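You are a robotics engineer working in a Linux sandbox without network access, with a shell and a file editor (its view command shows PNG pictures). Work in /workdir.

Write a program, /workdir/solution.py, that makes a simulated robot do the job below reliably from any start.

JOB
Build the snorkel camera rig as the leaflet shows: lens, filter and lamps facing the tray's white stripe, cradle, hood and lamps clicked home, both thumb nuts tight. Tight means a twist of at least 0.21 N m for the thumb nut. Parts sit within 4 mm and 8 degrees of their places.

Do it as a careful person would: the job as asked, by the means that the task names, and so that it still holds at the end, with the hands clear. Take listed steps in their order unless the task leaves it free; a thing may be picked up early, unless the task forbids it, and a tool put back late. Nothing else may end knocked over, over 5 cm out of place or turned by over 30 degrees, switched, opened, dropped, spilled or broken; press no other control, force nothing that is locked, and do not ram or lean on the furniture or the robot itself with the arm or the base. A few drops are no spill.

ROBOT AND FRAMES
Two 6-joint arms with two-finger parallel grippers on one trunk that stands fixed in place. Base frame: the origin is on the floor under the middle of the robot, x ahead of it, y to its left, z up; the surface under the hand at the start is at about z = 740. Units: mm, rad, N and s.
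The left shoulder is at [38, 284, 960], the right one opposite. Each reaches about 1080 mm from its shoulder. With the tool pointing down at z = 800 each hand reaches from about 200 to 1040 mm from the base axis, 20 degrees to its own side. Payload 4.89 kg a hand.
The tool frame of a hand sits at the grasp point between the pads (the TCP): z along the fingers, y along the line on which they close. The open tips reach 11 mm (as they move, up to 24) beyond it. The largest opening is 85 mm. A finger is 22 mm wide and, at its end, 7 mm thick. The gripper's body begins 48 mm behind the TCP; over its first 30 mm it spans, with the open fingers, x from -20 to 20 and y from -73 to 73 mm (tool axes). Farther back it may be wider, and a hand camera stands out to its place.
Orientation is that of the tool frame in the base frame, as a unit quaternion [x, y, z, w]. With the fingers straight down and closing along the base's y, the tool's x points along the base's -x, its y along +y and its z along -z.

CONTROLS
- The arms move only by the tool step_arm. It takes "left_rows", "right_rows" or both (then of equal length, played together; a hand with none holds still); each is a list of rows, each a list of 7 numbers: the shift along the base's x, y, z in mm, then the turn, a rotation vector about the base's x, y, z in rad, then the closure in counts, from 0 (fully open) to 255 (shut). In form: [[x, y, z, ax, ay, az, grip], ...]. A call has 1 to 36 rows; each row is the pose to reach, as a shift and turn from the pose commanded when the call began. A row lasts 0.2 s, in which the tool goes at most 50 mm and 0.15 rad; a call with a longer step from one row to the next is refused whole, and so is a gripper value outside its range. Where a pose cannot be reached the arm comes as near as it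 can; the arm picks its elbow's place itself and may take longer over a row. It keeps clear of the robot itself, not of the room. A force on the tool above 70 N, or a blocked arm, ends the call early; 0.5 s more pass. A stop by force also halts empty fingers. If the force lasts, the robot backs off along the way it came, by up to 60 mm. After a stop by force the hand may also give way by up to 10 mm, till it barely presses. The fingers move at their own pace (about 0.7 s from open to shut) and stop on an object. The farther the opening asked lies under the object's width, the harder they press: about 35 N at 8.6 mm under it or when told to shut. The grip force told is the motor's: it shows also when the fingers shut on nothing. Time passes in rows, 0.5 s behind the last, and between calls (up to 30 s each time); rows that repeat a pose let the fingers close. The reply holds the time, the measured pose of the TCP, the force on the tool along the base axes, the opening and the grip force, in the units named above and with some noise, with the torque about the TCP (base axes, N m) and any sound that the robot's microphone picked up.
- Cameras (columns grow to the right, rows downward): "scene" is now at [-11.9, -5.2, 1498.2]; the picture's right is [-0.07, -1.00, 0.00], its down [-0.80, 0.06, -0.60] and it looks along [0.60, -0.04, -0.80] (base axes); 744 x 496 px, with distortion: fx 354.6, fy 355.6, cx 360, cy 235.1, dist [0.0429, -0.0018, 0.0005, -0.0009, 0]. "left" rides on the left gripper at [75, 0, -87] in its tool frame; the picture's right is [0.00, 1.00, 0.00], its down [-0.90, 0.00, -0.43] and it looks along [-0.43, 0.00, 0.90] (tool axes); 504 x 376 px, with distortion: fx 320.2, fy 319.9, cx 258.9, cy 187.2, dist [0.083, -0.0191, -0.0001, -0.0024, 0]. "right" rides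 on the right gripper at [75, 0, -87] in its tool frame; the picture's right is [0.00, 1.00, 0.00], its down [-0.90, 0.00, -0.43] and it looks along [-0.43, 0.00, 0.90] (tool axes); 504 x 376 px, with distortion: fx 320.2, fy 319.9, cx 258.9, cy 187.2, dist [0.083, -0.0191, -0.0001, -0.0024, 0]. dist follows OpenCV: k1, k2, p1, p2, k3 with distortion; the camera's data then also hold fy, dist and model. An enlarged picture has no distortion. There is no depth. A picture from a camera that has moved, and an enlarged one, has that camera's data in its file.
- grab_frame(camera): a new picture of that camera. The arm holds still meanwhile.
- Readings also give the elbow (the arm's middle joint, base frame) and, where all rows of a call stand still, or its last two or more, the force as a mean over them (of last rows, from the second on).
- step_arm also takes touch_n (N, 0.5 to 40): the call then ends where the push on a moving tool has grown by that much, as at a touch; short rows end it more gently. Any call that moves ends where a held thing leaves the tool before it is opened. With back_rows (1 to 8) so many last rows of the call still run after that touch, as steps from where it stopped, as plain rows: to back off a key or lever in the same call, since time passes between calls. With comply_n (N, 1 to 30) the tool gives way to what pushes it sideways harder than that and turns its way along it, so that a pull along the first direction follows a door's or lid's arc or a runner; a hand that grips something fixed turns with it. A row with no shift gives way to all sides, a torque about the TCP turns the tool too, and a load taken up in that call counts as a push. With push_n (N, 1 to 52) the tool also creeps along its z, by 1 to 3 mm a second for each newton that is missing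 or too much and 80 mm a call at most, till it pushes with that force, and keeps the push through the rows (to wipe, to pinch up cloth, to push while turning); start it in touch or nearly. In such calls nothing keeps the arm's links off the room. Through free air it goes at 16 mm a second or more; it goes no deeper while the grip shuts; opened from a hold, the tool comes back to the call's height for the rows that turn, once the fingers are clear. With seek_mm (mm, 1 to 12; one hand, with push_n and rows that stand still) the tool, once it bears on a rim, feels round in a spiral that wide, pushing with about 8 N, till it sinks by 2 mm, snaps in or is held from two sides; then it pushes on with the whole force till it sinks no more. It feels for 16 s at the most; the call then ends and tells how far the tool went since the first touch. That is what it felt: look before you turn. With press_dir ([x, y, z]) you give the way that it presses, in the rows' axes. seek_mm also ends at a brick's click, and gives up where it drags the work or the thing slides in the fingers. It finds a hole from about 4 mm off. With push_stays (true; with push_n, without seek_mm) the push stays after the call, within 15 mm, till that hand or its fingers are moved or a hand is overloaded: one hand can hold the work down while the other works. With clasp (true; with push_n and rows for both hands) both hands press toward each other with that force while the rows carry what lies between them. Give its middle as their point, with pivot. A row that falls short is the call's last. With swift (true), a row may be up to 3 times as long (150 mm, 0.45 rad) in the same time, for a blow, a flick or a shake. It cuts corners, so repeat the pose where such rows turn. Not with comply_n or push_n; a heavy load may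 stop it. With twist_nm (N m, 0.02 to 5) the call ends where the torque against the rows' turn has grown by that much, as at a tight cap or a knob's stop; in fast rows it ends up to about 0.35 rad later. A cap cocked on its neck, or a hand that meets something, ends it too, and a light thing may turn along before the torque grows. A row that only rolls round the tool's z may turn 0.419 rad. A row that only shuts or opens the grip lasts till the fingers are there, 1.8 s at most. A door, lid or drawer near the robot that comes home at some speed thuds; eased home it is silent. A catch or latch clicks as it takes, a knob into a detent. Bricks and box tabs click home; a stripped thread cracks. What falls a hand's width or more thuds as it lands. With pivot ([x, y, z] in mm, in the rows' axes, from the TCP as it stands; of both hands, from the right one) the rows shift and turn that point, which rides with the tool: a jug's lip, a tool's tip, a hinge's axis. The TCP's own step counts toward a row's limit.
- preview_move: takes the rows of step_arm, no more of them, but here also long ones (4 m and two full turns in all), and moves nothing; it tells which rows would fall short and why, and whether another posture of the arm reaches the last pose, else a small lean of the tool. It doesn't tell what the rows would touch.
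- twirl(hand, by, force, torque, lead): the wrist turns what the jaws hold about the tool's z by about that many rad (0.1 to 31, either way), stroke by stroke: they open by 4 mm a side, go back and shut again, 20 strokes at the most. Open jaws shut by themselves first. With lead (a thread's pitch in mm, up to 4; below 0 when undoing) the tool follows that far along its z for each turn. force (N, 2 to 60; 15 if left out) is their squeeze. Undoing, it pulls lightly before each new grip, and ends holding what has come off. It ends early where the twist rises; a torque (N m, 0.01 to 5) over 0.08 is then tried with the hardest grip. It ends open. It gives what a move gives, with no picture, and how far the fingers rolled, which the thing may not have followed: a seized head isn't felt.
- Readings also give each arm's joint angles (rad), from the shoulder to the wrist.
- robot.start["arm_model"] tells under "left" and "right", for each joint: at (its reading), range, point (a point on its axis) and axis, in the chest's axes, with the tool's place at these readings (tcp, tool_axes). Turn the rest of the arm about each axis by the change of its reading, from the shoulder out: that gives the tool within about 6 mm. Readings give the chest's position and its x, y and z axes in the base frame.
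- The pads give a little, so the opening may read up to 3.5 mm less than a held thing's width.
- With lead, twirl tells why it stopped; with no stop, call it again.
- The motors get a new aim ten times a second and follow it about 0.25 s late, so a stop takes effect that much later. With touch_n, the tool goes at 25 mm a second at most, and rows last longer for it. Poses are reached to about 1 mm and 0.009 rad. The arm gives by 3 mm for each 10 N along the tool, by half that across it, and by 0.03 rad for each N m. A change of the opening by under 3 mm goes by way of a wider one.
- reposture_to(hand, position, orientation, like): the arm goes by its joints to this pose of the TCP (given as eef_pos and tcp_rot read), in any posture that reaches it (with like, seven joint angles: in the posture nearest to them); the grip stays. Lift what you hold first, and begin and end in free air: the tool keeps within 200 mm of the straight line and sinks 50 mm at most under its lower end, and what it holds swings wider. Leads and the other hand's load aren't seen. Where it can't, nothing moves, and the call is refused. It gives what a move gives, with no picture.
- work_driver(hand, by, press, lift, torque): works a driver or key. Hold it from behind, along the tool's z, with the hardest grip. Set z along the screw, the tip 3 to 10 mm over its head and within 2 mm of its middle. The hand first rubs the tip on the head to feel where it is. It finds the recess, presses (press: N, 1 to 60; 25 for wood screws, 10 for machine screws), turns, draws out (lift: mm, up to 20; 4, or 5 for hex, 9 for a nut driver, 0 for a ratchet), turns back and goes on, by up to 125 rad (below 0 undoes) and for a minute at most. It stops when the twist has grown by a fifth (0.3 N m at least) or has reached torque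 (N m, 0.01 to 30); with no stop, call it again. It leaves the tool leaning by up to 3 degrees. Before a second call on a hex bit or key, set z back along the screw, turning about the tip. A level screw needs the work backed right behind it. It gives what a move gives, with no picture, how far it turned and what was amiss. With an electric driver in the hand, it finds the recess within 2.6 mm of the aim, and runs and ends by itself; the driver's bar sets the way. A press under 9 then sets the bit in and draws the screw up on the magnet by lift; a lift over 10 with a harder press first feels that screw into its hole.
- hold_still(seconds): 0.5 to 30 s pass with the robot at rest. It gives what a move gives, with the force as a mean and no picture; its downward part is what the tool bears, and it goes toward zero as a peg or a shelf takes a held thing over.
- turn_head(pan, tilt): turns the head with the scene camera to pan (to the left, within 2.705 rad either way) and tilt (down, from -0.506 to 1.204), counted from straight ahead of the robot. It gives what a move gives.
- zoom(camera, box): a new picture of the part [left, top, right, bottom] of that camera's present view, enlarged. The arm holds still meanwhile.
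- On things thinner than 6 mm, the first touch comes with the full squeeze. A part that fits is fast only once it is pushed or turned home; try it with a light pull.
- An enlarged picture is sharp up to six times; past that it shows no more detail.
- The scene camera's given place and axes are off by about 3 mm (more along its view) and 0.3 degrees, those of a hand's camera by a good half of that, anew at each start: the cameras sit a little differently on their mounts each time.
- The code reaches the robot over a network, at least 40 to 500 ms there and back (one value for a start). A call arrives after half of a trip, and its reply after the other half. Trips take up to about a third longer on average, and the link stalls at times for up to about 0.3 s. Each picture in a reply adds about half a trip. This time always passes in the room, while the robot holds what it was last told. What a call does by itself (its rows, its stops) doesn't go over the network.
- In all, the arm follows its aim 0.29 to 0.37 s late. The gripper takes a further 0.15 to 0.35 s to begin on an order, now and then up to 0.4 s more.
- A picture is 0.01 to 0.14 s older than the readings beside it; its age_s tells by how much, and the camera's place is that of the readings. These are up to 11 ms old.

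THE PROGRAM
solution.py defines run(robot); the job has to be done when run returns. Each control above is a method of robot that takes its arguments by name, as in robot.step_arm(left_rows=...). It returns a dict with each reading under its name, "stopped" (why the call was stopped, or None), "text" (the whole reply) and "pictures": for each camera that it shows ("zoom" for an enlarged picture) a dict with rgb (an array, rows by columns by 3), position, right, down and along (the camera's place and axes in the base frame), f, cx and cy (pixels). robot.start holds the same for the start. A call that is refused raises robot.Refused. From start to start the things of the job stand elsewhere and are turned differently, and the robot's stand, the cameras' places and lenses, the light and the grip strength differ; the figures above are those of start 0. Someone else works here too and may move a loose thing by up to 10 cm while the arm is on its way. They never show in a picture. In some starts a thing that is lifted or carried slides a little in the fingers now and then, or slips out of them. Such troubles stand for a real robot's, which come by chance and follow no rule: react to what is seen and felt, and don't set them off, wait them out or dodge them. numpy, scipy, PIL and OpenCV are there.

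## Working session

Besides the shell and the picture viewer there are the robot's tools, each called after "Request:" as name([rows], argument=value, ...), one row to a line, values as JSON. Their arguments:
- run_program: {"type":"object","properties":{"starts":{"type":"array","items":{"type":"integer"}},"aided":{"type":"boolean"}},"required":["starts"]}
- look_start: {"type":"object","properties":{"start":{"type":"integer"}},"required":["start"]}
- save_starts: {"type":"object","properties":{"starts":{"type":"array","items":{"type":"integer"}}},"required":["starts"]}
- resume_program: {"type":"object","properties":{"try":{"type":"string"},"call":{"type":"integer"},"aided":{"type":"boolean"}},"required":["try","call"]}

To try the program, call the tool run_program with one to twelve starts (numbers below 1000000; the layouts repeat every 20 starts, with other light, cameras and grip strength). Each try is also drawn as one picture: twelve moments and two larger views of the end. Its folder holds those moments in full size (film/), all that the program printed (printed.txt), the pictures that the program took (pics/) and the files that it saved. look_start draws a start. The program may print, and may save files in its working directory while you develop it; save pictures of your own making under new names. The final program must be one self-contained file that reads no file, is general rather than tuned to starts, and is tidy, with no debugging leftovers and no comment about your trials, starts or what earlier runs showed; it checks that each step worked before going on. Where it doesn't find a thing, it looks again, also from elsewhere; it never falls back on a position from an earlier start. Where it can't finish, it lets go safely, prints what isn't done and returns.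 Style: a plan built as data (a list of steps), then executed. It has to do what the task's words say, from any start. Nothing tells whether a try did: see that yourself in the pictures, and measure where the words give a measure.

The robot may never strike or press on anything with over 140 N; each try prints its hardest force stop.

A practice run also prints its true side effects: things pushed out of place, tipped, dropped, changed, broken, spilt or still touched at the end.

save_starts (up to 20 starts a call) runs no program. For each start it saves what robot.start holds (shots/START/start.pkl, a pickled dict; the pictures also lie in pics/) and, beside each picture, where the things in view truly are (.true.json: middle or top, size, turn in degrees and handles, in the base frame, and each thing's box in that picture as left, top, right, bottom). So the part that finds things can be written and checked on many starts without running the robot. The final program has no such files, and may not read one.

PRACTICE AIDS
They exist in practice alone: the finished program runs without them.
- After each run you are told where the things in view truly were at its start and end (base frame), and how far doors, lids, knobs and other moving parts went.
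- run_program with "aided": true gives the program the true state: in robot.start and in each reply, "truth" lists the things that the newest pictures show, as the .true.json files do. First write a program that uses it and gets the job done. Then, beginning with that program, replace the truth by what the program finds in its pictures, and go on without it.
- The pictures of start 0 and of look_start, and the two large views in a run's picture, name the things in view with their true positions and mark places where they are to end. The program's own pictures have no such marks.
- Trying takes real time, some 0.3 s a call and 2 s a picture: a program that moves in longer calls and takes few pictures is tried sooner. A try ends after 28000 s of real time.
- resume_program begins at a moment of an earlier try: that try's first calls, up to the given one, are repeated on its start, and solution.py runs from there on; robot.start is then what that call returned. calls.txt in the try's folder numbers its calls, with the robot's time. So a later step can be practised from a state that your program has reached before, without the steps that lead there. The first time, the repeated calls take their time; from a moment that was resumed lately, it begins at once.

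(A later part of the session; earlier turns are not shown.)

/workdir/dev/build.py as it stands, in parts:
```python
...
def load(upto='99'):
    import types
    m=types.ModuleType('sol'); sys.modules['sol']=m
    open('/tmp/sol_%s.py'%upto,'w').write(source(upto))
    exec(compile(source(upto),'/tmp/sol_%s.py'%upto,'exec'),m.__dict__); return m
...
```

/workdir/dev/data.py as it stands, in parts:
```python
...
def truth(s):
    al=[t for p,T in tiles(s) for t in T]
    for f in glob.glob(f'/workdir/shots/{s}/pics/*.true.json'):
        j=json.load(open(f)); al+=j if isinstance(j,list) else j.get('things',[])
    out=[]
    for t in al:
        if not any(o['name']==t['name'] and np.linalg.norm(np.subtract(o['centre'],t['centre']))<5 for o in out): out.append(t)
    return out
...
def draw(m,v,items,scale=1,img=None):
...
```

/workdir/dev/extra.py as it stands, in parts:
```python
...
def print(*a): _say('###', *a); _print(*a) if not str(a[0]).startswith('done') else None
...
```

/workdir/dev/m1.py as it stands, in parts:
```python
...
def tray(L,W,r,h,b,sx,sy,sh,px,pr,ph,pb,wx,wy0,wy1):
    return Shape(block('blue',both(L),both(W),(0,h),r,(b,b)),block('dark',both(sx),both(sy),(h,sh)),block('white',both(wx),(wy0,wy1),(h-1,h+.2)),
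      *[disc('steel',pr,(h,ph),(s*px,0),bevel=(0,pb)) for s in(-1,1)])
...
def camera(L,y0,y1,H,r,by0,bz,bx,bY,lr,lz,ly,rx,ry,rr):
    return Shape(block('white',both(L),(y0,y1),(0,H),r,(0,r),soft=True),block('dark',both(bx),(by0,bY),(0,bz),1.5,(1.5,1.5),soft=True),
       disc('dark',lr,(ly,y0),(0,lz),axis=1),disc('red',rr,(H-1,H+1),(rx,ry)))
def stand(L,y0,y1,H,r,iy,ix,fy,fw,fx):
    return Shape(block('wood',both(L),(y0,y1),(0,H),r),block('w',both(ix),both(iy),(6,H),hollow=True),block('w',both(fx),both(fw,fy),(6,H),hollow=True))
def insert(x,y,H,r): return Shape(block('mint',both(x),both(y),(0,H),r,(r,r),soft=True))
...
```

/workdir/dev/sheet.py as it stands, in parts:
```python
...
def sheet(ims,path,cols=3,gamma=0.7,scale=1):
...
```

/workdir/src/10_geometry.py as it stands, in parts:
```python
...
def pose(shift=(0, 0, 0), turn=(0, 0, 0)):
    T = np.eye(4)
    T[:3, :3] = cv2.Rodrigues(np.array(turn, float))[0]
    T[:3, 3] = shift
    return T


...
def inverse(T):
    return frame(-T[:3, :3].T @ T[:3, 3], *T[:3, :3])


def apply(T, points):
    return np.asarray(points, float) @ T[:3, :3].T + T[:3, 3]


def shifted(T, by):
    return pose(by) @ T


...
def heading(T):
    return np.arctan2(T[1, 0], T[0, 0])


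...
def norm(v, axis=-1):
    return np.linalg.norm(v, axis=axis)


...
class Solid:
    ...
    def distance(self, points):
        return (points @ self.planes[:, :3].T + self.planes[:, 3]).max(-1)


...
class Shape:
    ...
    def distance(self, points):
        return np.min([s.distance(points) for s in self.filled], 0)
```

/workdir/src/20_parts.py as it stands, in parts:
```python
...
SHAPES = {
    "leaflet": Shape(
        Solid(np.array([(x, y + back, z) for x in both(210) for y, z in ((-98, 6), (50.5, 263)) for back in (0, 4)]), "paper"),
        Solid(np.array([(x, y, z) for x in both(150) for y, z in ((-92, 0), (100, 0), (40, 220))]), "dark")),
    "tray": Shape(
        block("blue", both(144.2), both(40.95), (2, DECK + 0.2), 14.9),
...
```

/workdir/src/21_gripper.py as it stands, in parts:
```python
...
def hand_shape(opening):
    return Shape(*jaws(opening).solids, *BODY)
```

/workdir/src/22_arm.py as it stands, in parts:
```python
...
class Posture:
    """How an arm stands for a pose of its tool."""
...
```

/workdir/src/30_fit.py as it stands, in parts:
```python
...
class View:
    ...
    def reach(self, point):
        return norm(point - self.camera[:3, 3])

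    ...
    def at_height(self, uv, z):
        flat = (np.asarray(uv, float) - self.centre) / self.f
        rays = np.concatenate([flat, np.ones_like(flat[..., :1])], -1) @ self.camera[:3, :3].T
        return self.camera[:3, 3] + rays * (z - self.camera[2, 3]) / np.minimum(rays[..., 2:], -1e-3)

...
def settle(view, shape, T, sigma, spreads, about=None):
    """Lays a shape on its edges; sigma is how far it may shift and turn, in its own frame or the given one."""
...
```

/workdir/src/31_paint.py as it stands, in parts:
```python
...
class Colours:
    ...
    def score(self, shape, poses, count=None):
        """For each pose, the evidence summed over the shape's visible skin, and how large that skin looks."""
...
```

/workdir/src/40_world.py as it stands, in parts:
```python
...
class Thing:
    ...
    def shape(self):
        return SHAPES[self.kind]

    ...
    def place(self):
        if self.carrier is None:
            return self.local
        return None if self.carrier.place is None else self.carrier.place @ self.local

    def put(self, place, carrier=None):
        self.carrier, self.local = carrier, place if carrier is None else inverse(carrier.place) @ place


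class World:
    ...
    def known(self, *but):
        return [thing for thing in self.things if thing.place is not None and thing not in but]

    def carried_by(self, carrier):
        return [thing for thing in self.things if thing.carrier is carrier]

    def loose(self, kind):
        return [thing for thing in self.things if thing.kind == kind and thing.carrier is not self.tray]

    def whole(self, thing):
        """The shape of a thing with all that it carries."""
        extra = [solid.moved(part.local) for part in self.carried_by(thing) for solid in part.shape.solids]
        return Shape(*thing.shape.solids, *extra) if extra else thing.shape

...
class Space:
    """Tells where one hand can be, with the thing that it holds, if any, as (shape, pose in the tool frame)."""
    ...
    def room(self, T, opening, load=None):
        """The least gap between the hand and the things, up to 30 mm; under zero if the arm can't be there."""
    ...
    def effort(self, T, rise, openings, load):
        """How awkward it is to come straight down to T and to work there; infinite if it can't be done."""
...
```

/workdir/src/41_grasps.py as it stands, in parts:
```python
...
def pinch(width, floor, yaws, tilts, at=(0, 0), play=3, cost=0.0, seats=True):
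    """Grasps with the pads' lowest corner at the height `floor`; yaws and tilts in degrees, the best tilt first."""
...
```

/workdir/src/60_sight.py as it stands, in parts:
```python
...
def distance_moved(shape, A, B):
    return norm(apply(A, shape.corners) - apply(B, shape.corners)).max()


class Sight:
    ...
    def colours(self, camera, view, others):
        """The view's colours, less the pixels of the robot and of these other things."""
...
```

```bash
cd /workdir && export OMP_NUM_THREADS=1 OPENBLAS_NUM_THREADS=1 && cat dev/views.py dev/q5.py dev/fake.py dev/build.py dev/ed.py dev/data.py; nproc; free -g; df -h /workdir | tail -1; ls runs | tail -20
```

```text
import pickle,glob,numpy as np,sys
sys.path.insert(0,'/workdir/dev')
def load(m,path):
    d=pickle.load(open(path,'rb'))
    T=d['told']
    v=m.View(dict(right=T[:3,0],down=T[:3,1],along=T[:3,2],position=T[:3,3],rgb=d['rgb'],f=d['f'],cx=d['centre'][0]+.5,cy=d['centre'][1]+.5),d['mount'])
    v.camera=m.shifted(v.camera,d.get('offset',np.zeros(3)))
    v.fixtures=[(m.jaws(round(d['width'])),d['tool'])]
    v.d=d; v.name=path.split('/')[-1][:-4]
    return v
def run(m,r):
    return [load(m,p) for p in sorted(glob.glob(f'/workdir/runs/{r}/v*.pkl'))]
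import sys; sys.path.insert(0,'dev')
import build,views,data,sheet,numpy as np
m=build.load()
ims=[]
for p in sys.argv[3:]:
    v=views.load(m,'runs/%s/v%04d.pkl'%(sys.argv[1],int(p)))
    items=[(m.SHAPES[k],T) for k,T,c in v.d['things'] if k in sys.argv[2].split(',') and T is not None]
    ims.append(data.draw(m,v,items,1))
sheet.sheet(ims,'pics/q5.png',3,1)
"""kinematic dry run of the whole plan with stubbed sight"""
import sys,time,pickle; sys.path.insert(0,'/workdir/dev')
import build,numpy as np
from scipy.spatial.transform import Rotation as Ro
m=build.load('99')
class R:
    class Refused(Exception): pass
    def __init__(s,i):
        s.start=pickle.load(open(f'/workdir/shots/{i}/start.pkl','rb')); s.t=0; s.calls=0
        s.T={k:m.pose(s.start[k+'_eef_pos'],Ro.from_quat(s.start[k+'_tcp_rot']).as_rotvec()) for k in m.SIDES}; s.w={k:85 for k in m.SIDES}
    def reply(s,**k):
        s.calls+=1; d=dict(stopped=None); d.update(k)
        for h in m.SIDES: d.update({h+'_eef_pos':s.T[h][:3,3].tolist(),h+'_tcp_rot':Ro.from_matrix(s.T[h][:3,:3]).as_quat(),h+'_gripper_width':s.w[h]})
        return d
    def step_arm(s,**k):
        h='left' if 'left_rows' in k else 'right'; rows=k[h+'_rows']; T0=s.T[h]; hand=[x for x in s.B.hands if x.side==h][0]; assert len(rows)<=36
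        s.t+=.8; prev=T0
        for r in rows:
            T=m.pose(turn=r[3:6])@T0; T[:3,3]=T0[:3,3]+r[:3]
            d=m.norm(T[:3,3]-prev[:3,3]); assert d<=50 and m.norm(m.turn_between(prev,T))<=.15,(d,m.norm(m.turn_between(prev,T)))
            assert m.Posture(h,T).spare>-3 and abs(m.Posture(h,T).roll-m.Posture(h,prev).roll)<1
            s.t+=max(.2,d/25 if 'touch_n' in k else 0); prev=T
            s.T[h]=T
            if hand.held and 'touch_n' in k:
                z=(T@hand.held.local)[2,3]-s.floor
                if z<0: T[2,3]-=z; return s.reply(stopped='touch',heard='snap')
        s.w[h]=85*(1-r[6]/255) if r[6]<255 else s.next_w
        return s.reply()
    def twirl(s,**k): s.t+=160; return s.reply(stopped='torque')
def dry(i,world=None,verbose=True):
    r=R(i%20); B=r.B=m.Builder(r); S=B.sight; out=[]
    things,outline=world or pickle.load(open(f'/workdir/dev/world{i}.pkl','rb'))
    def survey():
        for h in B.hands: h.park()
        for t,(k,T) in zip(B.world.things,things):
            if t.carrier is None and t.local is None: t.local=T
        B.world.outline=outline
    def calibrate(scene):
        tray=B.world.tray; n=0
        for hand in B.hands:
            for yaw,tilt,distance in ((-1.9,.1,280),(0,-.35,330),(1.9,.1,280)):
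                n+=S.face(hand,tray.place[:3,3]+50*m.Z,distance,m.Posture(hand.side,m.tool_pose(tray.place[:3,3],0)).swing+yaw,tilt)
        tray.doubt=0
        if n<6: out.append('CAL%d'%n)
    def measure_tray(hand):
        hand.look=lambda *a:None; S.refit=lambda v,t,*a:(t.place,1); m.Sight.measure_tray(S,hand)
    S.survey=survey; S.calibrate=calibrate; S.locate=lambda *a:None; S.confirm=lambda *a:None; S.locate_part=lambda *a:None; S.measure_hold=lambda *a:None; S.measure_tray=measure_tray; S.is_seated=lambda *a:True; S.aim=lambda *a:B.world.tray.place
    pick,seat,sd=B.pick,B.seat,B.set_down
    def pick2(part,c):
        r.next_w=c.grasp.width; out.append('%s:%s%d/%.0f'%(part.kind[:3],c.hand.side[0],round(np.degrees(np.arcsin(c.grasp.tool[2,0]))),c.effort)); pick(part,c)
    def seat2(h,step,s_): r.floor=740+s_[2]+7.4*(step.kind=='nut'); seat(h,step,s_)
    def sd2(h,p): r.floor=740; out.append('RELAY'); sd(h,p)
    B.pick,B.seat,B.set_down=pick2,seat2,sd2
    m.print=lambda *a:out.append('['+' '.join(a)+']') if not a[0].startswith('done') else 0
    t0=time.time()
    try:
        B.prepare()
        for st in m.PLAN: B.do(st)
    except m.Trouble as e: out.append('FAIL %s'%e)
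    B.withdraw()
    o=[x for k,x in enumerate(out) if x not in out[max(0,k-1):k] or x[0]!='[']
    print(i,' '.join(o if verbose else [x for k,x in enumerate(o) if x[0] in '[FCR' or o[k+1:k+2]==['RELAY']])[:900],'| sim %.0f s, %d calls, cpu %.0f s'%(r.t,r.calls,time.time()-t0),flush=True)
if __name__=='__main__':
    for i in eval(sys.argv[1]): dry(i,verbose=len(sys.argv)<3)
import glob,sys
def source(upto='99'):
    return '\n\n'.join(open(f).read().strip('\n')+'\n' for f in sorted(glob.glob('/workdir/src/*.py')) if f.split('/')[-1][:2]<=upto)
def load(upto='99'):
    import types
    m=types.ModuleType('sol'); sys.modules['sol']=m
    open('/tmp/sol_%s.py'%upto,'w').write(source(upto))
    exec(compile(source(upto),'/tmp/sol_%s.py'%upto,'exec'),m.__dict__); return m
if __name__=='__main__':
    s=source()
    if len(sys.argv)>1: s+='\n\n'+open(sys.argv[1]).read()
    open('/workdir/solution.py','w').write(s); print(s.count('\n'),'lines')
def edit(p,*pairs):
    s=open(p).read()
    for a,b in pairs:
        if isinstance(a,tuple):
            i=s.index(a[0]); j=s.index(a[1],i) if a[1] else len(s); s=s[:i]+b+s[j:]
        else:
            assert s.count(a)==1,(p,a,s.count(a)); s=s.replace(a,b)
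    open(p,'w').write(s)
import pickle,glob,json,numpy as np
NAMES={'camera tray':'tray','snorkel camera':'camera','anti-fog insert':'insert','dive filter':'filter','bridge bar':'bar','trim weight':'weight','hand grip':'grip','foam float':'float','housing cradle':'cradle','housing hood':'hood','thumb nut':'nut','dive lamp':'lamp','filter block':'stand','leaflet':'leaflet'}
def tiles(s):
    return pickle.load(open(glob.glob(f'/workdir/runs/01[567]_start{s}/survey.pkl')[0],'rb'))
def truth(s):
    al=[t for p,T in tiles(s) for t in T]
    for f in glob.glob(f'/workdir/shots/{s}/pics/*.true.json'):
        j=json.load(open(f)); al+=j if isinstance(j,list) else j.get('things',[])
    out=[]
    for t in al:
        if not any(o['name']==t['name'] and np.linalg.norm(np.subtract(o['centre'],t['centre']))<5 for o in out): out.append(t)
    return out
def poses(m,s):
    out=[]
    for t in truth(s):
        k=NAMES[t['name']]; sh=m.SHAPES[k]
        R=m.pose(turn=[0,0,np.radians(t['yaw'])])
        T=m.pose(t['centre'])@R@m.pose(-sh.middle)
        T[2,3]=746 if k in('insert','filter') else 740
        out.append((k,T))
    f=[T for k,T in out if k=='filter'][0]
    out.append(('stand',f@m.pose([0,23,-6])))
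    return out
def draw(m,v,items,scale=1,img=None):
    import cv2
    im=cv2.resize((255*(v.rgb/255)**.75).astype(np.uint8),None,fx=scale,fy=scale,interpolation=cv2.INTER_CUBIC) if img is None else img
    for sh,T,*c in items:
        idx=sh.outline(m.apply(m.inverse(T),v.camera[:3,3]))
        uv=((v.project(m.apply(T,sh.points[idx]))+.5)*scale-.5).round().astype(int)
        ok=(uv>=0).all(1)&(uv<im.shape[1::-1]).all(1)
        im[uv[ok,1],uv[ok,0]]=c[0] if c else (255,0,255)
    return im
1
               total        used        free      shared  buff/cache   available
Mem:               3           0           3           0           0           3
Swap:              0           0           0
/dev/vda        252G  2.5G   79G   4% /
019_start0
019_start2
019_start3
019_start5
020_start0
021_start0
022_start0
022_start1
022_start2
022_start3
023_start0
023_start3
024_start1
024_start16
024_start2
024_start4
024_start5
024_start6
024_start7
024_start8
```

```bash
cd /workdir && export OMP_NUM_THREADS=1 OPENBLAS_NUM_THREADS=1 && python dev/q5.py 024_start2 hood 94 97 && grep -n -A60 "pick hood" runs/024_start2/log.txt | head -90 | cut -c1-220
```

```text
178:> pick hood [501MB cpu 43] right tilt 0 effort 1.9
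179-  95 202s l n14 [401.2, 603.5, 1079.9] F [1.0, 1.0, 1.0] w 39.4    
180-  96 208s r n23 [395.3, 362.6, 876.0] F [-1.0, -0.0, 1.0] w 63.0    
181-> locate right hood [501MB cpu 44]
182-  97 look locate bias [-1.0, 0.7, 0.4]
183-### hood: the hood is not where it was
184-> recover [501MB cpu 45]
185-  98 211s l n2 [401.1, 603.4, 1079.8] F [1.0, -0.0, -0.0] w 39.4    
186-  99 212s r n2 [395.3, 363.0, 876.0] F [-1.0, 0.0, 0.0] w 63.0    
187-> survey [501MB cpu 45]
188-  100 218s r n23 [400.8, -603.4, 1079.0] F [-1.0, -1.0, -0.0] w 63.0    
189-    [('leaflet', [883.0, 10.0, 740.0, -89.0]), ('tray', [590.0, 135.0, 740.0, -99.0]), ('bar', [707.0, 148.0, 740.0, -98.0]), ('stand', [768.0, 415.0, 740.0, -70.0]), ('hood', [401.0, 363.0, 740.0, 33.0]), ('cradle',
190-> measure_tray left [501MB cpu 53]
191-  106 231s l n12 [532.8, 140.5, 1003.4] F [-0.0, 0.0, 1.0] w 39.4    
192-  107 look measure_tray bias [0.3, -0.0, 0.0]
193-     settle ['tray'] d [0.05, 0.19, 0.0] [0.0, 0.0, -0.004] share 0.75 s 3.0
194-> study hood [501MB cpu 54]
195-  108 236s l n13 [409.2, 419.9, 876.0] F [-0.0, -1.0, 1.0] w 39.4    
196-> locate left hood [501MB cpu 54]
197-  109 look locate bias [0.4, -0.4, -0.0]
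198-     settle ['hood'] d [0.36, 0.36, 0.0] [0.0, 0.0, 0.001] share 0.50 s 1.0
199-    at [401.5, 365.0, 740.5, 32.5]
200:> pick hood [501MB cpu 56] right tilt 0 effort 1.9
201-  110 242s l n14 [400.7, 600.6, 1079.8] F [1.0, -0.0, 0.0] w 39.4    
202-  111 248s r n23 [394.6, 361.4, 874.0] F [-0.0, 0.0, -0.0] w 63.0    
203-> locate right hood [501MB cpu 56]
204-  112 look locate bias [-0.5, -0.1, 0.8]
205-### hood: the hood is not where it was
206-> recover [501MB cpu 58]
207-  113 251s l n2 [400.6, 600.6, 1079.8] F [0.0, 0.0, -0.0] w 39.4    
208-  114 252s r n2 [394.9, 361.3, 874.2] F [0.0, -0.0, -0.0] w 63.0    
209-> survey [501MB cpu 58]
210-  115 258s r n23 [400.6, -597.4, 1081.6] F [-0.0, 0.0, 1.0] w 63.0    
211-    [('leaflet', [883.0, 10.0, 740.0, -89.0]), ('tray', [590.0, 135.0, 740.0, -99.0]), ('bar', [707.0, 148.0, 740.0, -98.0]), ('stand', [768.0, 415.0, 740.0, -70.0]), ('hood', [401.0, 363.0, 740.0, 33.0]), ('cradle',
212-> measure_tray left [501MB cpu 64]
213-  121 269s l n12 [530.9, 141.0, 1001.5] F [1.0, -0.0, 0.0] w 39.4    
214-  122 look measure_tray bias [0.5, -0.3, -0.1]
215-     settle ['tray'] d [0.26, 0.25, 0.0] [0.0, 0.0, -0.005] share 0.74 s 3.0
216-> study hood [501MB cpu 64]
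217-  123 273s l n13 [409.2, 422.2, 879.5] F [0.0, -0.0, -1.0] w 39.4    
218-> locate left hood [501MB cpu 64]
219-  124 look locate bias [0.2, -0.0, -0.0]
220-     settle ['hood'] d [0.37, 0.38, 0.0] [0.0, 0.0, 0.001] share 0.50 s 1.0
221-    at [401.2, 365.2, 740.5, 32.5]
222:> pick hood [501MB cpu 66] right tilt 0 effort 1.9
223-  125 279s l n14 [402.0, 600.4, 1080.5] F [-0.0, -0.0, -0.0] w 39.4    
224-  126 285s r n23 [396.2, 361.5, 872.9] F [-0.0, -1.0, -0.0] w 63.0    
225-> locate right hood [501MB cpu 66]
226-  127 look locate bias [-0.5, -0.0, 0.5]
227-### hood: the hood is not where it was
228-> recover [501MB cpu 68]
229-  128 288s l n2 [402.0, 600.3, 1080.4] F [-0.0, -0.0, 1.0] w 39.4    
230-  129 289s r n2 [396.6, 361.5, 872.7] F [0.0, 0.0, -1.0] w 63.0    
231-> survey [501MB cpu 68]
232-  130 294s r n23 [399.8, -603.4, 1080.6] F [0.0, 0.0, 1.0] w 63.0    
233-    [('leaflet', [883.0, 10.0, 740.0, -89.0]), ('tray', [590.0, 135.0, 740.0, -99.0]), ('bar', [707.0, 148.0, 740.0, -98.0]), ('stand', [768.0, 415.0, 740.0, -70.0]), ('hood', [401.0, 363.0, 740.0, 33.0]), ('cradle',
234-> measure_tray left [501MB cpu 75]
235-  136 307s l n12 [531.2, 143.1, 1001.4] F [-0.0, -0.0, 0.0] w 39.4    
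236-  137 look measure_tray bias [0.3, -0.3, -0.3]
237-     settle ['tray'] d [0.09, 0.27, 0.0] [0.0, 0.0, -0.005] share 0.74 s 3.0
238-> study hood [501MB cpu 75]
239-  138 311s l n13 [412.5, 418.0, 879.9] F [-0.0, -0.0, -0.0] w 39.4    
240-> locate left hood [501MB cpu 75]
241-  139 look locate bias [0.2, -0.5, -0.1]
242-     settle ['hood'] d [0.37, 0.39, 0.0] [0.0, 0.0, 0.001] share 0.48 s 1.0
243-    at [401.4, 365.0, 740.5, 32.5]
244:> pick hood [501MB cpu 77] right tilt 0 effort 1.9
245-  140 317s l n14 [398.4, 600.9, 1077.4] F [-0.0, 0.0, 0.0] w 39.4    
246-  141 323s r n23 [395.5, 361.4, 875.7] F [0.0, -0.0, 0.0] w 63.0    
247-> locate right hood [501MB cpu 77]
248-  142 look locate bias [-0.3, -0.1, 0.7]
249-### hood: the hood is not where it was
250-### stopped: giving up on the hood. Not done: hood, filter, weight, grip, bar, float, nut, lamp
251-> withdraw [501MB cpu 78]
252-  143 326s l n2 [398.3, 600.7, 1077.4] F [-0.0, 1.0, -0.0] w 39.4    
253-  144 327s r n2 [395.8, 361.4, 875.9] F [1.0, -1.0, 0.0] w 63.0    
254-  145 332s r n23 [400.8, -596.7, 1078.1] F [-0.0, 1.0, 0.0] w 63.0    
255-real 397 s
```

View /workdir/pics/q5.png

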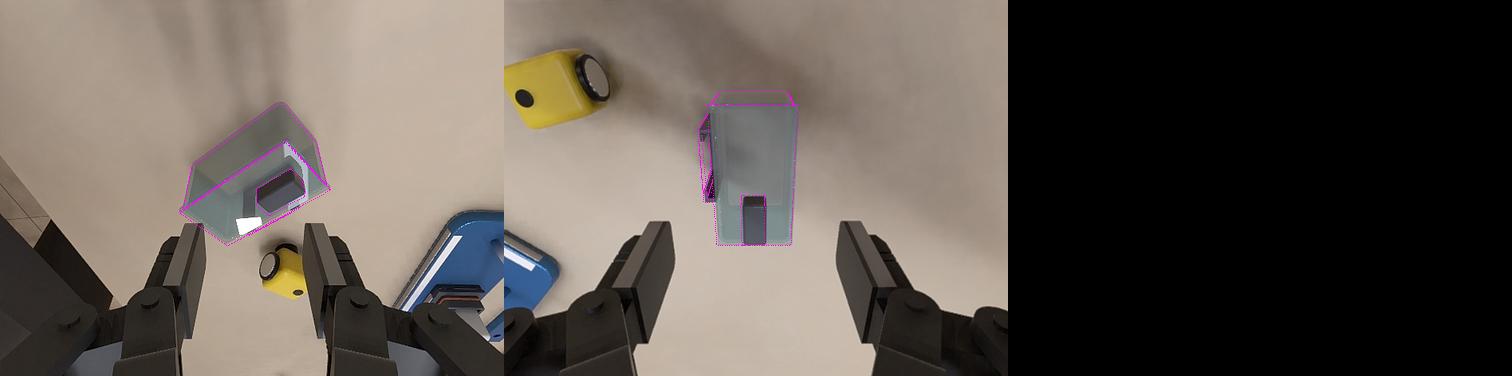

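```bash
cd /workdir && export OMP_NUM_THREADS=1 OPENBLAS_NUM_THREADS=1 && cat > dev/r1.py <<'EOF'
"""all locate views: prior-settled share / colour score, vs truth"""
import sys,glob; sys.path.insert(0,'dev')
import build,views,data,numpy as np
m=build.load()
def scene(v):
    W=m.World(); W.level=v.d['level']; W.outline=v.d['outline']
    for t,(k,T,c) in zip(W.things,v.d['things']):
        t.carrier=None; t.local=T
    for t,(k,T,c) in zip(W.things,v.d['things']):
        if c=='stand' and W.stand.place is not None and T is not None: t.put(T,W.stand)
        if c=='tray' and W.tray.place is not None and T is not None: t.put(T,W.tray)
    return W
def target(run,v):
    n=int(v.name[1:]); L=open('runs/%s/log.txt'%run).read().split('\n')
    i=[k for k,l in enumerate(L) if l.startswith('  %d look'%n)][0]
    j=[k for k in range(i) if L[k].startswith('> '+v.d['why'])][-1]
    w=L[j].split(); return w[3] if len(w)>3 and w[3][0]!='[' else None
def nearest(W,v,kind):
    c=v.at_height(v.size/2,760)
    return min([t for t in W.things if t.kind==kind and t.place is not None and (t.carrier is None)],key=lambda t:m.norm(t.place[:2,3]-c[:2]),default=None)
if __name__=='__main__':
  for run in sys.argv[1:]:
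    S=m.Sight(None,None,None)
    for v in views.run(m,run):
        if v.d['why']!='locate': continue
        W=S.world=scene(v); k=target(run,v); t=nearest(W,v,k)
        if t is None or k=='tray': continue
        sh=W.whole(t); c=S.colours(v.d['side'],v,W.known(t,*W.carried_by(t)))
        sp=np.array([3,2,1.2,.7])*max(v.reach(t.place[:3,3])/v.f,.6)
        T,share=m.settle(v,sh,t.place,(4,4,0,0,0,.1),sp); (sc,),(ar,)=c.score(sh,T[None])
        print(run[4:],v.name,k,'d %.1f share %.2f col %.2f sum %.2f'%(m.distance_moved(sh,T,t.place),share,sc/ar,sc/ar+3*share),flush=True)
EOF
python dev/r1.py 024_start2 024_start8 024_start1 024_start5 024_start6 024_start7 024_start16 > /tmp/r1.txt; awk '{print $3}' /tmp/r1.txt | sort -u | while read k; do grep " $k " /tmp/r1.txt | awk -v k=$k '{s=s" "$7"/"$9"("$5")"} END{print k,s}'; done
```

```text
bar  0.85/1.96(0.7) 0.67/1.85(0.6) 0.05/-2.00(2.7) 0.05/-2.00(3.3) 0.84/1.99(2.0) 0.83/1.97(1.2) 0.84/1.98(2.6) 0.84/1.97(1.1) 0.83/1.98(1.3)
camera  0.81/1.54(4.4) 0.81/1.28(0.5) 0.71/0.98(0.7) 0.78/0.24(0.5) 0.82/1.33(4.6) 0.79/0.72(0.9) 0.74/1.26(1.3) 0.81/0.74(0.3) 0.83/1.22(1.4) 0.80/1.43(0.3) 0.80/0.93(1.7) 0.79/0.79(0.4) 0.73/1.30(1.8) 0.81/1.30(0.6)
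cradle  0.74/1.60(3.6) 0.77/1.78(0.4) 0.63/1.59(1.3) 0.69/1.74(0.3) 0.77/1.34(2.7) 0.75/1.80(0.4) 0.71/1.66(1.6) 0.77/1.74(0.6) 0.73/1.72(1.7) 0.76/1.78(0.5) 0.74/1.55(0.9) 0.74/1.79(0.4) 0.68/1.37(1.1) 0.74/1.75(1.1) 0.68/1.43(1.8) 0.72/1.82(0.3)
float  0.70/1.85(3.5) 0.70/1.83(2.4) 0.70/1.84(1.9) 0.66/1.89(2.3) 0.72/1.85(1.2) 0.70/1.93(1.8) 0.68/1.82(3.8) 0.68/1.85(2.1) 0.70/1.84(1.6) 0.71/1.84(2.1)
grip  0.69/1.84(2.8) 0.73/1.85(1.8) 0.70/1.65(4.6) 0.68/1.87(2.5) 0.75/1.81(1.9) 0.75/1.76(3.6) 0.78/1.84(1.7) 0.69/1.94(1.3) 0.70/1.73(3.9) 0.74/1.77(3.2) 0.72/1.77(1.9) 0.73/1.82(1.6)
hood  0.62/1.36(2.0) 0.64/1.14(1.0) 0.63/1.39(1.8) 0.64/1.16(1.1) 0.64/1.36(2.1) 0.66/1.15(0.7) 0.62/1.35(1.8) 0.65/1.12(1.0) 0.61/1.83(1.8) 0.66/1.54(0.7) 0.66/1.83(2.6) 0.68/1.48(0.8) 0.60/1.44(3.3) 0.70/1.54(0.2) 0.58/1.61(2.9) 0.70/1.56(0.3) 0.57/1.46(0.6) 0.69/1.68(1.1) 0.65/1.81(2.5) 0.65/1.39(1.0)
lamp  0.73/1.09(2.6) 0.80/1.61(3.8) 0.82/1.65(0.5) 0.82/1.78(0.7) 0.81/1.60(2.3) 0.73/1.07(1.8) 0.82/1.70(0.2) 0.80/1.25(0.6) 0.83/1.66(2.5) 0.54/0.58(2.7) 0.79/1.27(0.4) 0.81/1.44(0.8) 0.72/1.06(1.3) 0.80/1.65(4.8) 0.83/1.65(0.3) 0.82/1.72(0.5) 0.82/1.67(1.9) 0.82/1.63(0.6) 0.80/1.25(0.5) 0.79/1.35(0.5)
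nut  0.59/1.05(2.5) 0.65/1.37(1.6) 0.62/1.29(2.0) 0.63/1.21(2.6) 0.61/0.87(1.6) 0.63/1.32(0.9) 0.65/0.35(2.4) 0.61/0.58(2.4) 0.65/1.07(1.7) 0.67/0.86(2.3)
stand  0.69/0.84(4.5) 0.68/0.98(0.9) 0.71/1.44(0.8) 0.69/0.98(3.5) 0.71/1.57(0.7) 0.70/0.77(2.3) 0.74/1.50(0.5) 0.70/1.03(2.8) 0.73/1.58(0.4) 0.69/0.98(2.0) 0.73/1.26(0.6) 0.66/0.95(3.0) 0.71/1.45(0.5)
weight  0.78/1.79(0.9) 0.80/1.78(0.7) 0.77/1.68(2.7) 0.81/1.81(1.6) 0.81/1.80(2.4) 0.81/1.75(3.8) 0.79/1.80(1.9) 0.77/1.84(1.0) 0.81/1.76(2.8) 0.77/1.75(3.2) 0.82/1.80(3.2) 0.79/1.75(2.2) 0.75/1.82(0.6)
```

```bash
cd /workdir && export OMP_NUM_THREADS=1 OPENBLAS_NUM_THREADS=1 && cat dev/q3.py dev/q2.py; sed -n 1,3p runs/024_start4/log.txt | cut -c1-200; grep -n "leaflet'" runs/024_start4/log.txt | head -2 | cut -c1-900; grep -A6 "study camera" runs/024_start4/log.txt | head -20; ls runs/024_start4 | head -40
```

```text
import sys; sys.path.insert(0,'dev')
import build,pickle,numpy as np
m=build.load()
def world(i,upto):
    things,outline=pickle.load(open(f'dev/world{i}.pkl','rb')); w=m.World(); w.outline=outline
    for t,(k,T) in zip(w.things,things):
        if t.carrier is None: t.local=T
    w.tray.doubt=0
    for st in m.PLAN:
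        if st.kind==upto: break
        for p,s in zip(w.loose(st.kind),st.seats): p.put(w.tray.place@m.pose(s),w.tray); p.doubt=0
    return w
if __name__=='__main__':
  for i,k in((4,'camera'),(8,'bar'),(16,'bar')):
    w=world(i,k); part=w.loose(k)[0]; print('layout',i)
    for side in m.SIDES:
        sp=m.Space(side,w,part)
        for g in m.GRASPS[k]:
            for turn in m.SAME.get(k,(0,)):
                T=part.place@m.pose(turn=turn*m.Z)@g.tool
                P=m.Posture(side,T)
                if P.spare<-60: continue
                gaps={t.kind:round(float((m.hand_shape(round(g.opening)).distance(m.apply(m.inverse(T)@t.place,t.shape.cloud))).min())) for t in w.known(part)}
                gaps={a:b for a,b in gaps.items() if b<20}
                e=sp.effort(T,0,[g.opening],(part.shape,m.inverse(g.tool)))
                print(side,T[:3,3].round(),'tilt %.0f'%np.degrees(np.arcsin(g.tool[2,0])),'w',g.width,'spare %.0f room %.0f'%(P.spare,sp.room(T,g.opening)),gaps,'up',[round(sp.room(m.shifted(T,z*m.Z),g.opening)) for z in(40,85,130)],'e %.1f'%e)
import sys; sys.path.insert(0,'dev')
import build,pickle,numpy as np,cv2,sheet
m=build.load()
ims=[]
for i in eval(sys.argv[1]):
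    things,outline=pickle.load(open(f'dev/world{i}.pkl','rb'))
    im=np.full((420,640,3),235,np.uint8)
    def px(p): return np.column_stack([320-p[:,1]/2,420-(p[:,0]-250)/2]).round().astype(np.int32)
    for k,T in things:
        for s in m.SHAPES[k].filled:
            cv2.polylines(im,[cv2.convexHull(px(m.apply(T,s.corners)))],True,(0,0,0))
        cv2.putText(im,k[:3],tuple(px(T[None,:3,3])[0].tolist()),0,.4,(255,0,0))
    for y in(420,-420): cv2.circle(im,tuple(px(np.array([[60,y]]))[0].tolist()),455,(0,150,0))
    cv2.putText(im,str(i),(5,20),0,.7,(0,0,255)); ims.append(im)
    print(i,[(k,T[:2,3].round().tolist(),round(np.degrees(m.heading(T)))) for k,T in things if k in('bar','camera','tray','leaflet')])
sheet.sheet(ims,'pics/q2.png',2,1)
> survey [94MB cpu 1]
  1 3s l n9 [401.7, 598.9, 1080.7] F [-0.0, 0.0, -1.0] w 85.1    
  2 6s r n13 [401.3, -600.7, 1078.0] F [0.0, -1.0, 0.0] w 85.3    
4:    [('leaflet', [1048.0, 66.0, 740.0, -87.0]), ('tray', [714.0, 52.0, 740.0, -90.0]), ('bar', [822.0, -30.0, 740.0, 95.0]), ('stand', [881.0, 353.0, 740.0, -84.0]), ('hood', [652.0, 447.0, 740.0, -157.0]), ('cradle', [752.0, 307.0, 740.0, -103.0]), ('camera', [969.0, 327.0, 740.0, -91.0]), ('lamp', [640.0, 282.0, 740.0, -122.0]), ('lamp', [647.0, -374.0, 740.0, 175.0]), ('float', [612.0, -31.0, 740.0, 0.0]), ('float', [672.0, -290.0, 740.0, 0.0]), ('grip', [565.0, -136.0, 740.0, -2.0]), ('grip', [888.0, 68.0, 740.0, -1.0]), ('weight', [698.0, -155.0, 740.0, -0.0]), ('weight', [801.0, -335.0, 740.0, 0.0]), ('nut', [591.0, -222.0, 740.0, 0.0]), ('nut', [872.0, -380.0, 740.0, -2.0]), ('filter', [857.0, 351.0, 746.0, -84.0]), ('insert', [896.0, 355.0, 746.0, -84.0])]
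> study camera [513MB cpu 32]
  49 132s l n18 [887.5, 277.5, 897.7] F [-1.0, -0.0, -1.0] w 47.3    
  50 135s l n6 [914.5, 336.3, 870.7] F [0.0, 0.0, 0.0] w 47.3    
> locate left camera [513MB cpu 32]
  51 look locate bias [-0.4, 0.0, -0.3]
     settle ['camera'] d [-0.04, 0.01, 0.0] [0.0, 0.0, -0.001] share 0.74 s 1.0
    at [976.9, 338.3, 740.4, -91.0]
calls.txt
film.png
log.txt
printed.txt
solution.py
v0009.pkl
v0011.pkl
v0013.pkl
v0014.pkl
v0017.pkl
v0019.pkl
v0021.pkl
v0022.pkl
v0025.pkl
v0027.pkl
v0030.pkl
v0038.pkl
v0039.pkl
v0048.pkl
v0051.pkl
```

```bash
cd /workdir && export OMP_NUM_THREADS=1 OPENBLAS_NUM_THREADS=1 && python dev/q5.py 024_start4 leaflet,camera,stand,tray,bar,grip 9 11 13 17 19 51 && python dev/q3.py | head -30
```

```text
layout 4
left [978. 339. 779.] tilt 0 w 58.4 spare -1 room -1 {'leaflet': -7} up [-5, -12, -21] e inf
left [977. 339. 781.] tilt -15 w 58.4 spare 62 room -5 {'leaflet': -1} up [6, 12, 23] e inf
left [975. 339. 782.] tilt -30 w 58.4 spare 113 room 3 {'leaflet': 7, 'filter': 9} up [6, 11, 26] e 1.6
left [978. 339. 779.] tilt 0 w 58.4 spare -11 room -11 {'leaflet': -7} up [-11, -12, -21] e inf
left [977. 339. 781.] tilt 15 w 58.4 spare -11 room -11 {'leaflet': -1} up [-11, -11, -11] e inf
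left [975. 339. 782.] tilt 30 w 58.4 spare -11 room -11 {'leaflet': 7} up [-11, -11, -11] e inf
left [979. 339. 784.] tilt 0 w 30.1 spare -2 room -2 {'leaflet': 13, 'stand': 16} up [-6, -13, -23] e inf
left [979. 336. 786.] tilt 15 w 30.1 spare -9 room -9 {'leaflet': 6, 'stand': 16} up [-12, -19, -28] e inf
left [979. 341. 786.] tilt -15 w 30.1 spare 0 room 15 {'leaflet': 19, 'stand': 16, 'insert': 18} up [-4, -11, -20] e inf
left [979. 333. 786.] tilt 30 w 30.1 spare -18 room -18 {'leaflet': -9, 'stand': 16} up [-21, -26, -34] e inf
left [979. 344. 786.] tilt -30 w 30.1 spare -2 room -2 {'stand': 16, 'insert': 16} up [-5, -11, -19] e inf
left [979. 339. 784.] tilt 0 w 30.1 spare -2 room -2 {'leaflet': 14, 'stand': 16} up [-6, -13, -23] e inf
left [979. 341. 786.] tilt 15 w 30.1 spare 0 room 16 {'stand': 16, 'insert': 18} up [-4, -11, -20] e inf
left [979. 336. 786.] tilt -15 w 30.1 spare -9 room -9 {'leaflet': 6, 'stand': 16} up [-12, -19, -28] e inf
left [979. 344. 786.] tilt 30 w 30.1 spare -2 room -2 {'stand': 16, 'insert': 16} up [-5, -11, -19] e inf
left [979. 333. 786.] tilt -30 w 30.1 spare -18 room -18 {'leaflet': -9, 'stand': 16} up [-21, -26, -34] e inf
layout 8
left [844.  82. 765.] tilt 0 w 28 spare 68 room 4 {'leaflet': 8} up [17, 30, 30] e 1.6
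left [844. 166. 765.] tilt 0 w 28 spare 98 room 2 {'leaflet': 6} up [17, 30, 30] e 2.0
left [844.  84. 767.] tilt 12 w 28 spare 88 room 4 {'leaflet': 8} up [18, 30, 30] e 1.6
left [844. 164. 767.] tilt 12 w 28 spare 80 room 2 {'leaflet': 6} up [16, 30, 30] e 2.0
left [844.  80. 767.] tilt -12 w 28 spare 46 room 4 {'leaflet': 8} up [18, 30, 30] e 1.8
left [844. 168. 767.] tilt -12 w 28 spare 113 room 2 {'leaflet': 6} up [16, 30, 30] e 2.0
left [844.  49. 765.] tilt 0 w 28 spare 55 room 5 {'leaflet': 9} up [18, 30, 30] e 1.6
left [844. 199. 765.] tilt 0 w 28 spare 108 room 1 {'leaflet': 5} up [16, 30, 30] e 2.5
left [844.  51. 767.] tilt 12 w 28 spare 76 room 5 {'leaflet': 9} up [18, 30, 30] e 1.5
left [844. 197. 767.] tilt 12 w 28 spare 92 room 1 {'leaflet': 5} up [17, 30, 30] e 2.4
left [844.  47. 767.] tilt -12 w 28 spare 31 room 5 {'leaflet': 9} up [20, 30, 30] e 2.0
left [844. 201. 767.] tilt -12 w 28 spare 121 room 1 {'leaflet': 5} up [16, 29, 30] e 2.4Exception ignored on flushing sys.stdout:
BrokenPipeError: [Errno 32] Broken pipe
```

View /workdir/pics/q5.png

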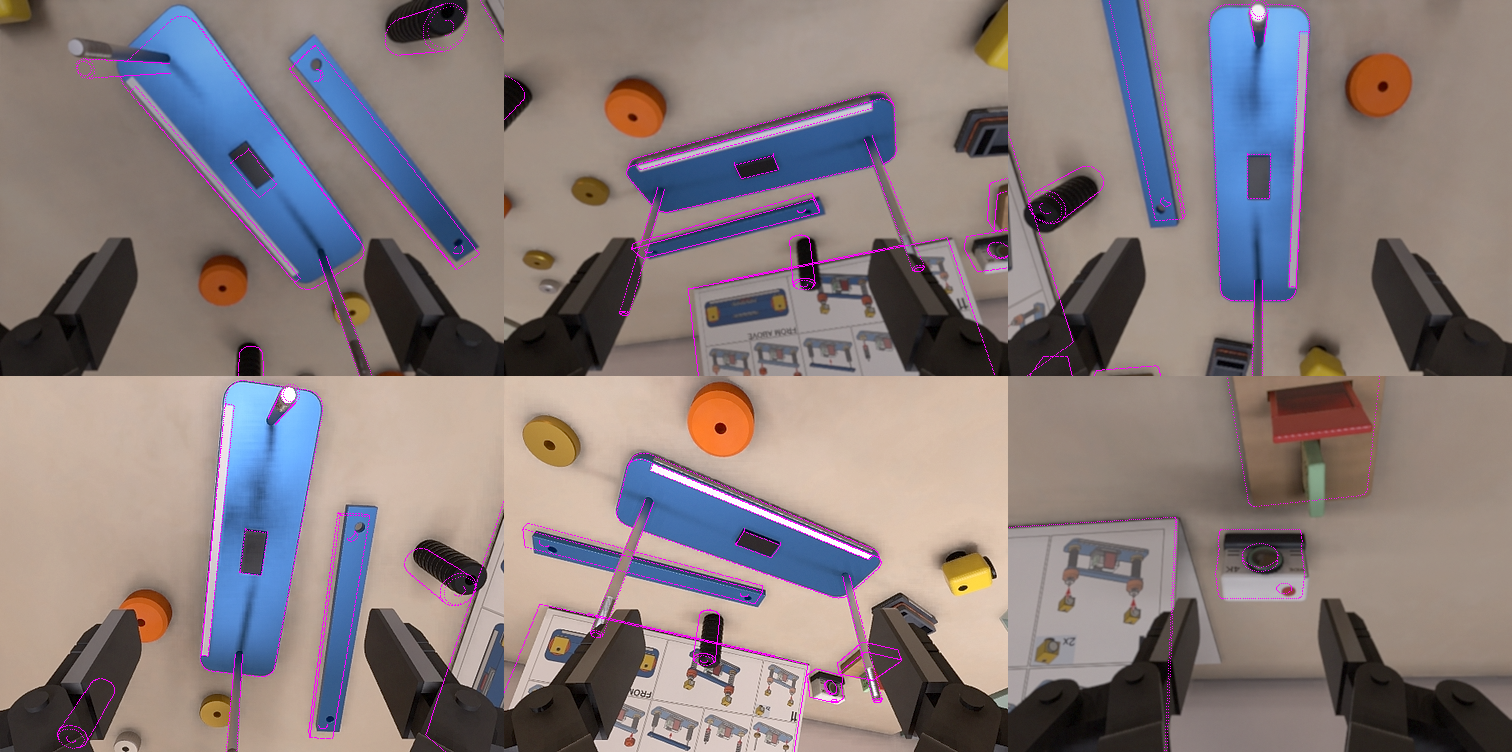

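```bash
cd /workdir && export OMP_NUM_THREADS=1 OPENBLAS_NUM_THREADS=1 && cat > dev/r2.py <<'EOF'
import sys; sys.path.insert(0,'dev')
import build,views,data,sheet,numpy as np,cv2
m=build.load()
v=views.load(m,'runs/024_start4/v0051.pkl')
items=[(m.SHAPES[k],T) for k,T,c in v.d['things'] if k in ('leaflet','camera') and T is not None]
print([ (k,T[:3,3].round()) for k,T,c in v.d['things'] if k=='leaflet'], v.camera[:3,3])
im=data.draw(m,v,items,2)
sheet.sheet([im],'pics/q5.png',1,1)
print([t for t in data.truth(4) if t['name']=='leaflet'])
EOF
python dev/r2.py
```

```text
[('leaflet', array([1053.,   74.,  740.]))] [815.98051252 338.52185214 932.68409615]
[]
```

View /workdir/pics/q5.png

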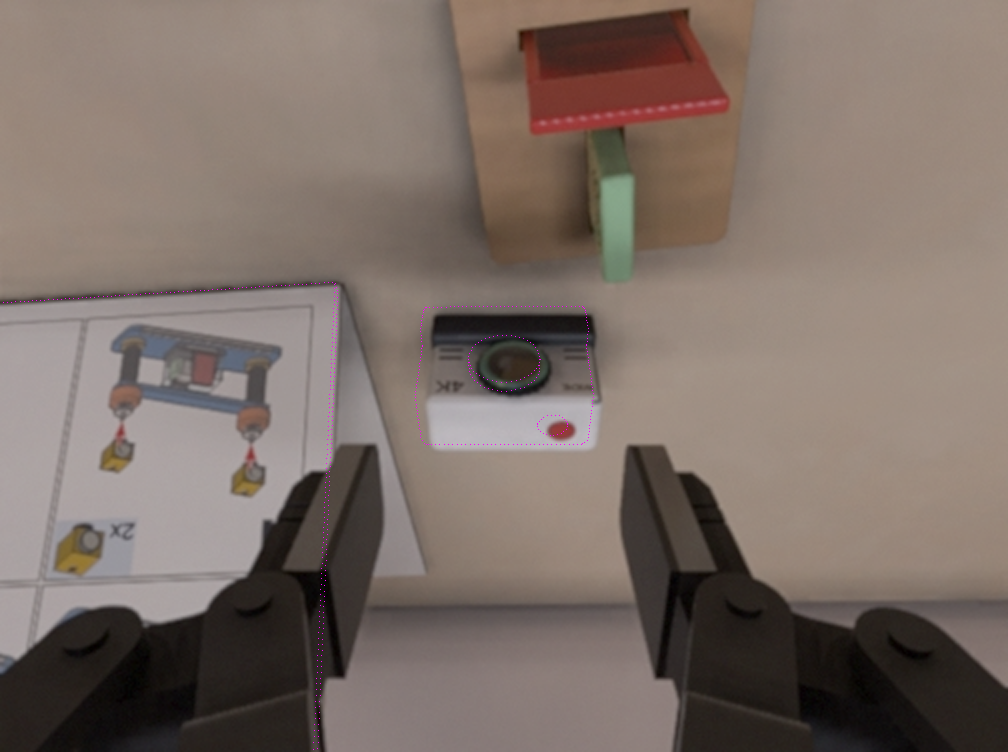

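```bash
cd /workdir && export OMP_NUM_THREADS=1 OPENBLAS_NUM_THREADS=1 && cat > dev/r2.py <<'EOF'
import sys; sys.path.insert(0,'dev')
import build,views,data,sheet,numpy as np,cv2,pickle
import r1
m=r1.m
v=views.load(m,'runs/024_start4/v0051.pkl'); w=r1.scene(v)
part=w.loose('camera')[0]; part.put(m.pose((976.9,338.3,740.4),(0,0,np.radians(-91))))
sp=m.Space('left',w,part)
print([(t.kind,t.place[:3,3].round(1),round(np.degrees(m.heading(t.place)),1)) for t in w.things if t.kind in('leaflet','stand')])
print([(k,T[:3,3].round(1),round(np.degrees(m.heading(T)),1)) for k,T in pickle.load(open('dev/world4.pkl','rb'))[0] if k in('leaflet','stand','camera')])
for g in m.pinch(58.4,20,(90,),(0,-15,-30,-39,-45))+m.pinch(30.1,20,(0,180),(0,15,-15)):
    T=part.place@g.tool; P=m.Posture('left',T)
    gaps={t.kind:round(float((m.hand_shape(round(g.opening)).distance(m.apply(m.inverse(T)@t.place,t.shape.cloud))).min()),1) for t in w.known(part)}
    print(T[:3,3].round(),'tilt %.0f'%np.degrees(np.arcsin(g.tool[2,0])),'spare %.0f room %.1f'%(P.spare,sp.room(T,g.opening)),{a:b for a,b in gaps.items() if b<20},[round(sp.room(m.shifted(T,z*m.Z),g.opening)) for z in(15,40,85,130)],sp.effort(T,0,[g.opening],(part.shape,m.inverse(g.tool))))
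    if g.width>50:
        for s in m.hand_shape(round(g.opening)).solids: print('    ',s.corners.min(0).round(),s.corners.max(0).round(),round(float(s.distance(m.apply(m.inverse(T)@w.leaflet.place,w.leaflet.shape.cloud)).min()),1)) if s.distance(m.apply(m.inverse(T)@w.leaflet.place,w.leaflet.shape.cloud)).min()<12 else 0
EOF
python dev/r2.py; cat runs/024_start4/printed.txt | head; python - <<'EOF'
import json,glob
for f in glob.glob('/workdir/shots/4/pics/*scene*.true.json'):
    j=json.load(open(f)); j=j if isinstance(j,list) else j.get('things')
    print([(t['name'],t.get('centre'),t.get('size'),t.get('yaw')) for t in j if t['name'] in('leaflet','snorkel camera','dive filter')])
EOF
```

```text
[('leaflet', array([1053. ,   73.6,  740.4]), np.float64(-86.8)), ('stand', array([885.2, 360.8, 740.4]), np.float64(-84.1))]
[('leaflet', array([1057.6,   75.6,  740. ]), np.float64(-86.8)), ('stand', array([888.1, 364.1, 740. ]), np.float64(-84.5)), ('camera', array([978.2, 338.9, 740. ]), np.float64(-91.1))]
[977. 338. 780.] tilt 0 spare -0 room -0.1 {'leaflet': -6.5} [-1, -4, -11, -20] inf
     [ -9. -46. -24.] [  9. -39.  11.] 12.0
     [-20. -72. -95.] [ 20.  -8. -20.] -6.5
[975. 338. 782.] tilt -15 spare 63 room -7.0 {'leaflet': -3.0} [-1, 7, 10, 22] inf
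     [ -9. -46. -24.] [  9. -39.  11.] 12.0
     [-20. -72. -95.] [ 20.  -8. -20.] -3.0
[974. 338. 783.] tilt -30 spare 114 room 0.2 {'leaflet': 4.2, 'filter': 7.0} [5, 7, 12, 24] inf
     [-20. -72. -95.] [ 20.  -8. -20.] 4.2
[972. 338. 782.] tilt -39 spare 137 room 2.7 {'leaflet': 8.7, 'filter': 2.7} [8, 7, 13, 26] 1.5733758498936
     [-20. -72. -95.] [ 20.  -8. -20.] 8.7
[971. 338. 782.] tilt -45 spare 147 room 0.9 {'leaflet': 12.1, 'stand': 12.3, 'filter': 0.9, 'insert': 16.5} [5, 7, 13, 29] 2.2246725464837738
[977. 338. 784.] tilt 0 spare -0 room -0.4 {'leaflet': 10.3, 'stand': 16.6} [-2, -5, -12, -21] inf
[977. 336. 786.] tilt 15 spare -7 room -6.9 {'leaflet': 6.3, 'stand': 16.6} [-8, -11, -17, -26] inf
[977. 341. 786.] tilt -15 spare 2 room 16.6 {'stand': 16.6, 'insert': 19.4} [19, -2, -9, -18] inf
[977. 338. 784.] tilt 0 spare -0 room -0.4 {'leaflet': 15.2, 'stand': 16.6} [-2, -5, -12, -21] inf
[977. 341. 786.] tilt 15 spare 2 room 16.1 {'stand': 16.6, 'insert': 19.4} [21, -2, -9, -18] inf
[977. 336. 786.] tilt -15 spare -7 room -6.9 {'leaflet': 6.3, 'stand': 16.6} [-8, -11, -17, -26] inf
camera: there is no way to bring the camera to its seat
camera: there is no way to bring the camera to its seat
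camera: there is no way to bring the camera to its seat
camera: there is no way to bring the camera to its seat
stopped: giving up on the camera. Not done: camera, insert, hood, filter, weight, grip, bar, float, nut, lamp
[('snorkel camera', [977.0, 338.0, 761.0], [59.0, 31.0, 42.0], -91.0), ('dive filter', [865.0, 362.0, 775.0], [39.0, 3.0, 58.0], -84.0)]
```

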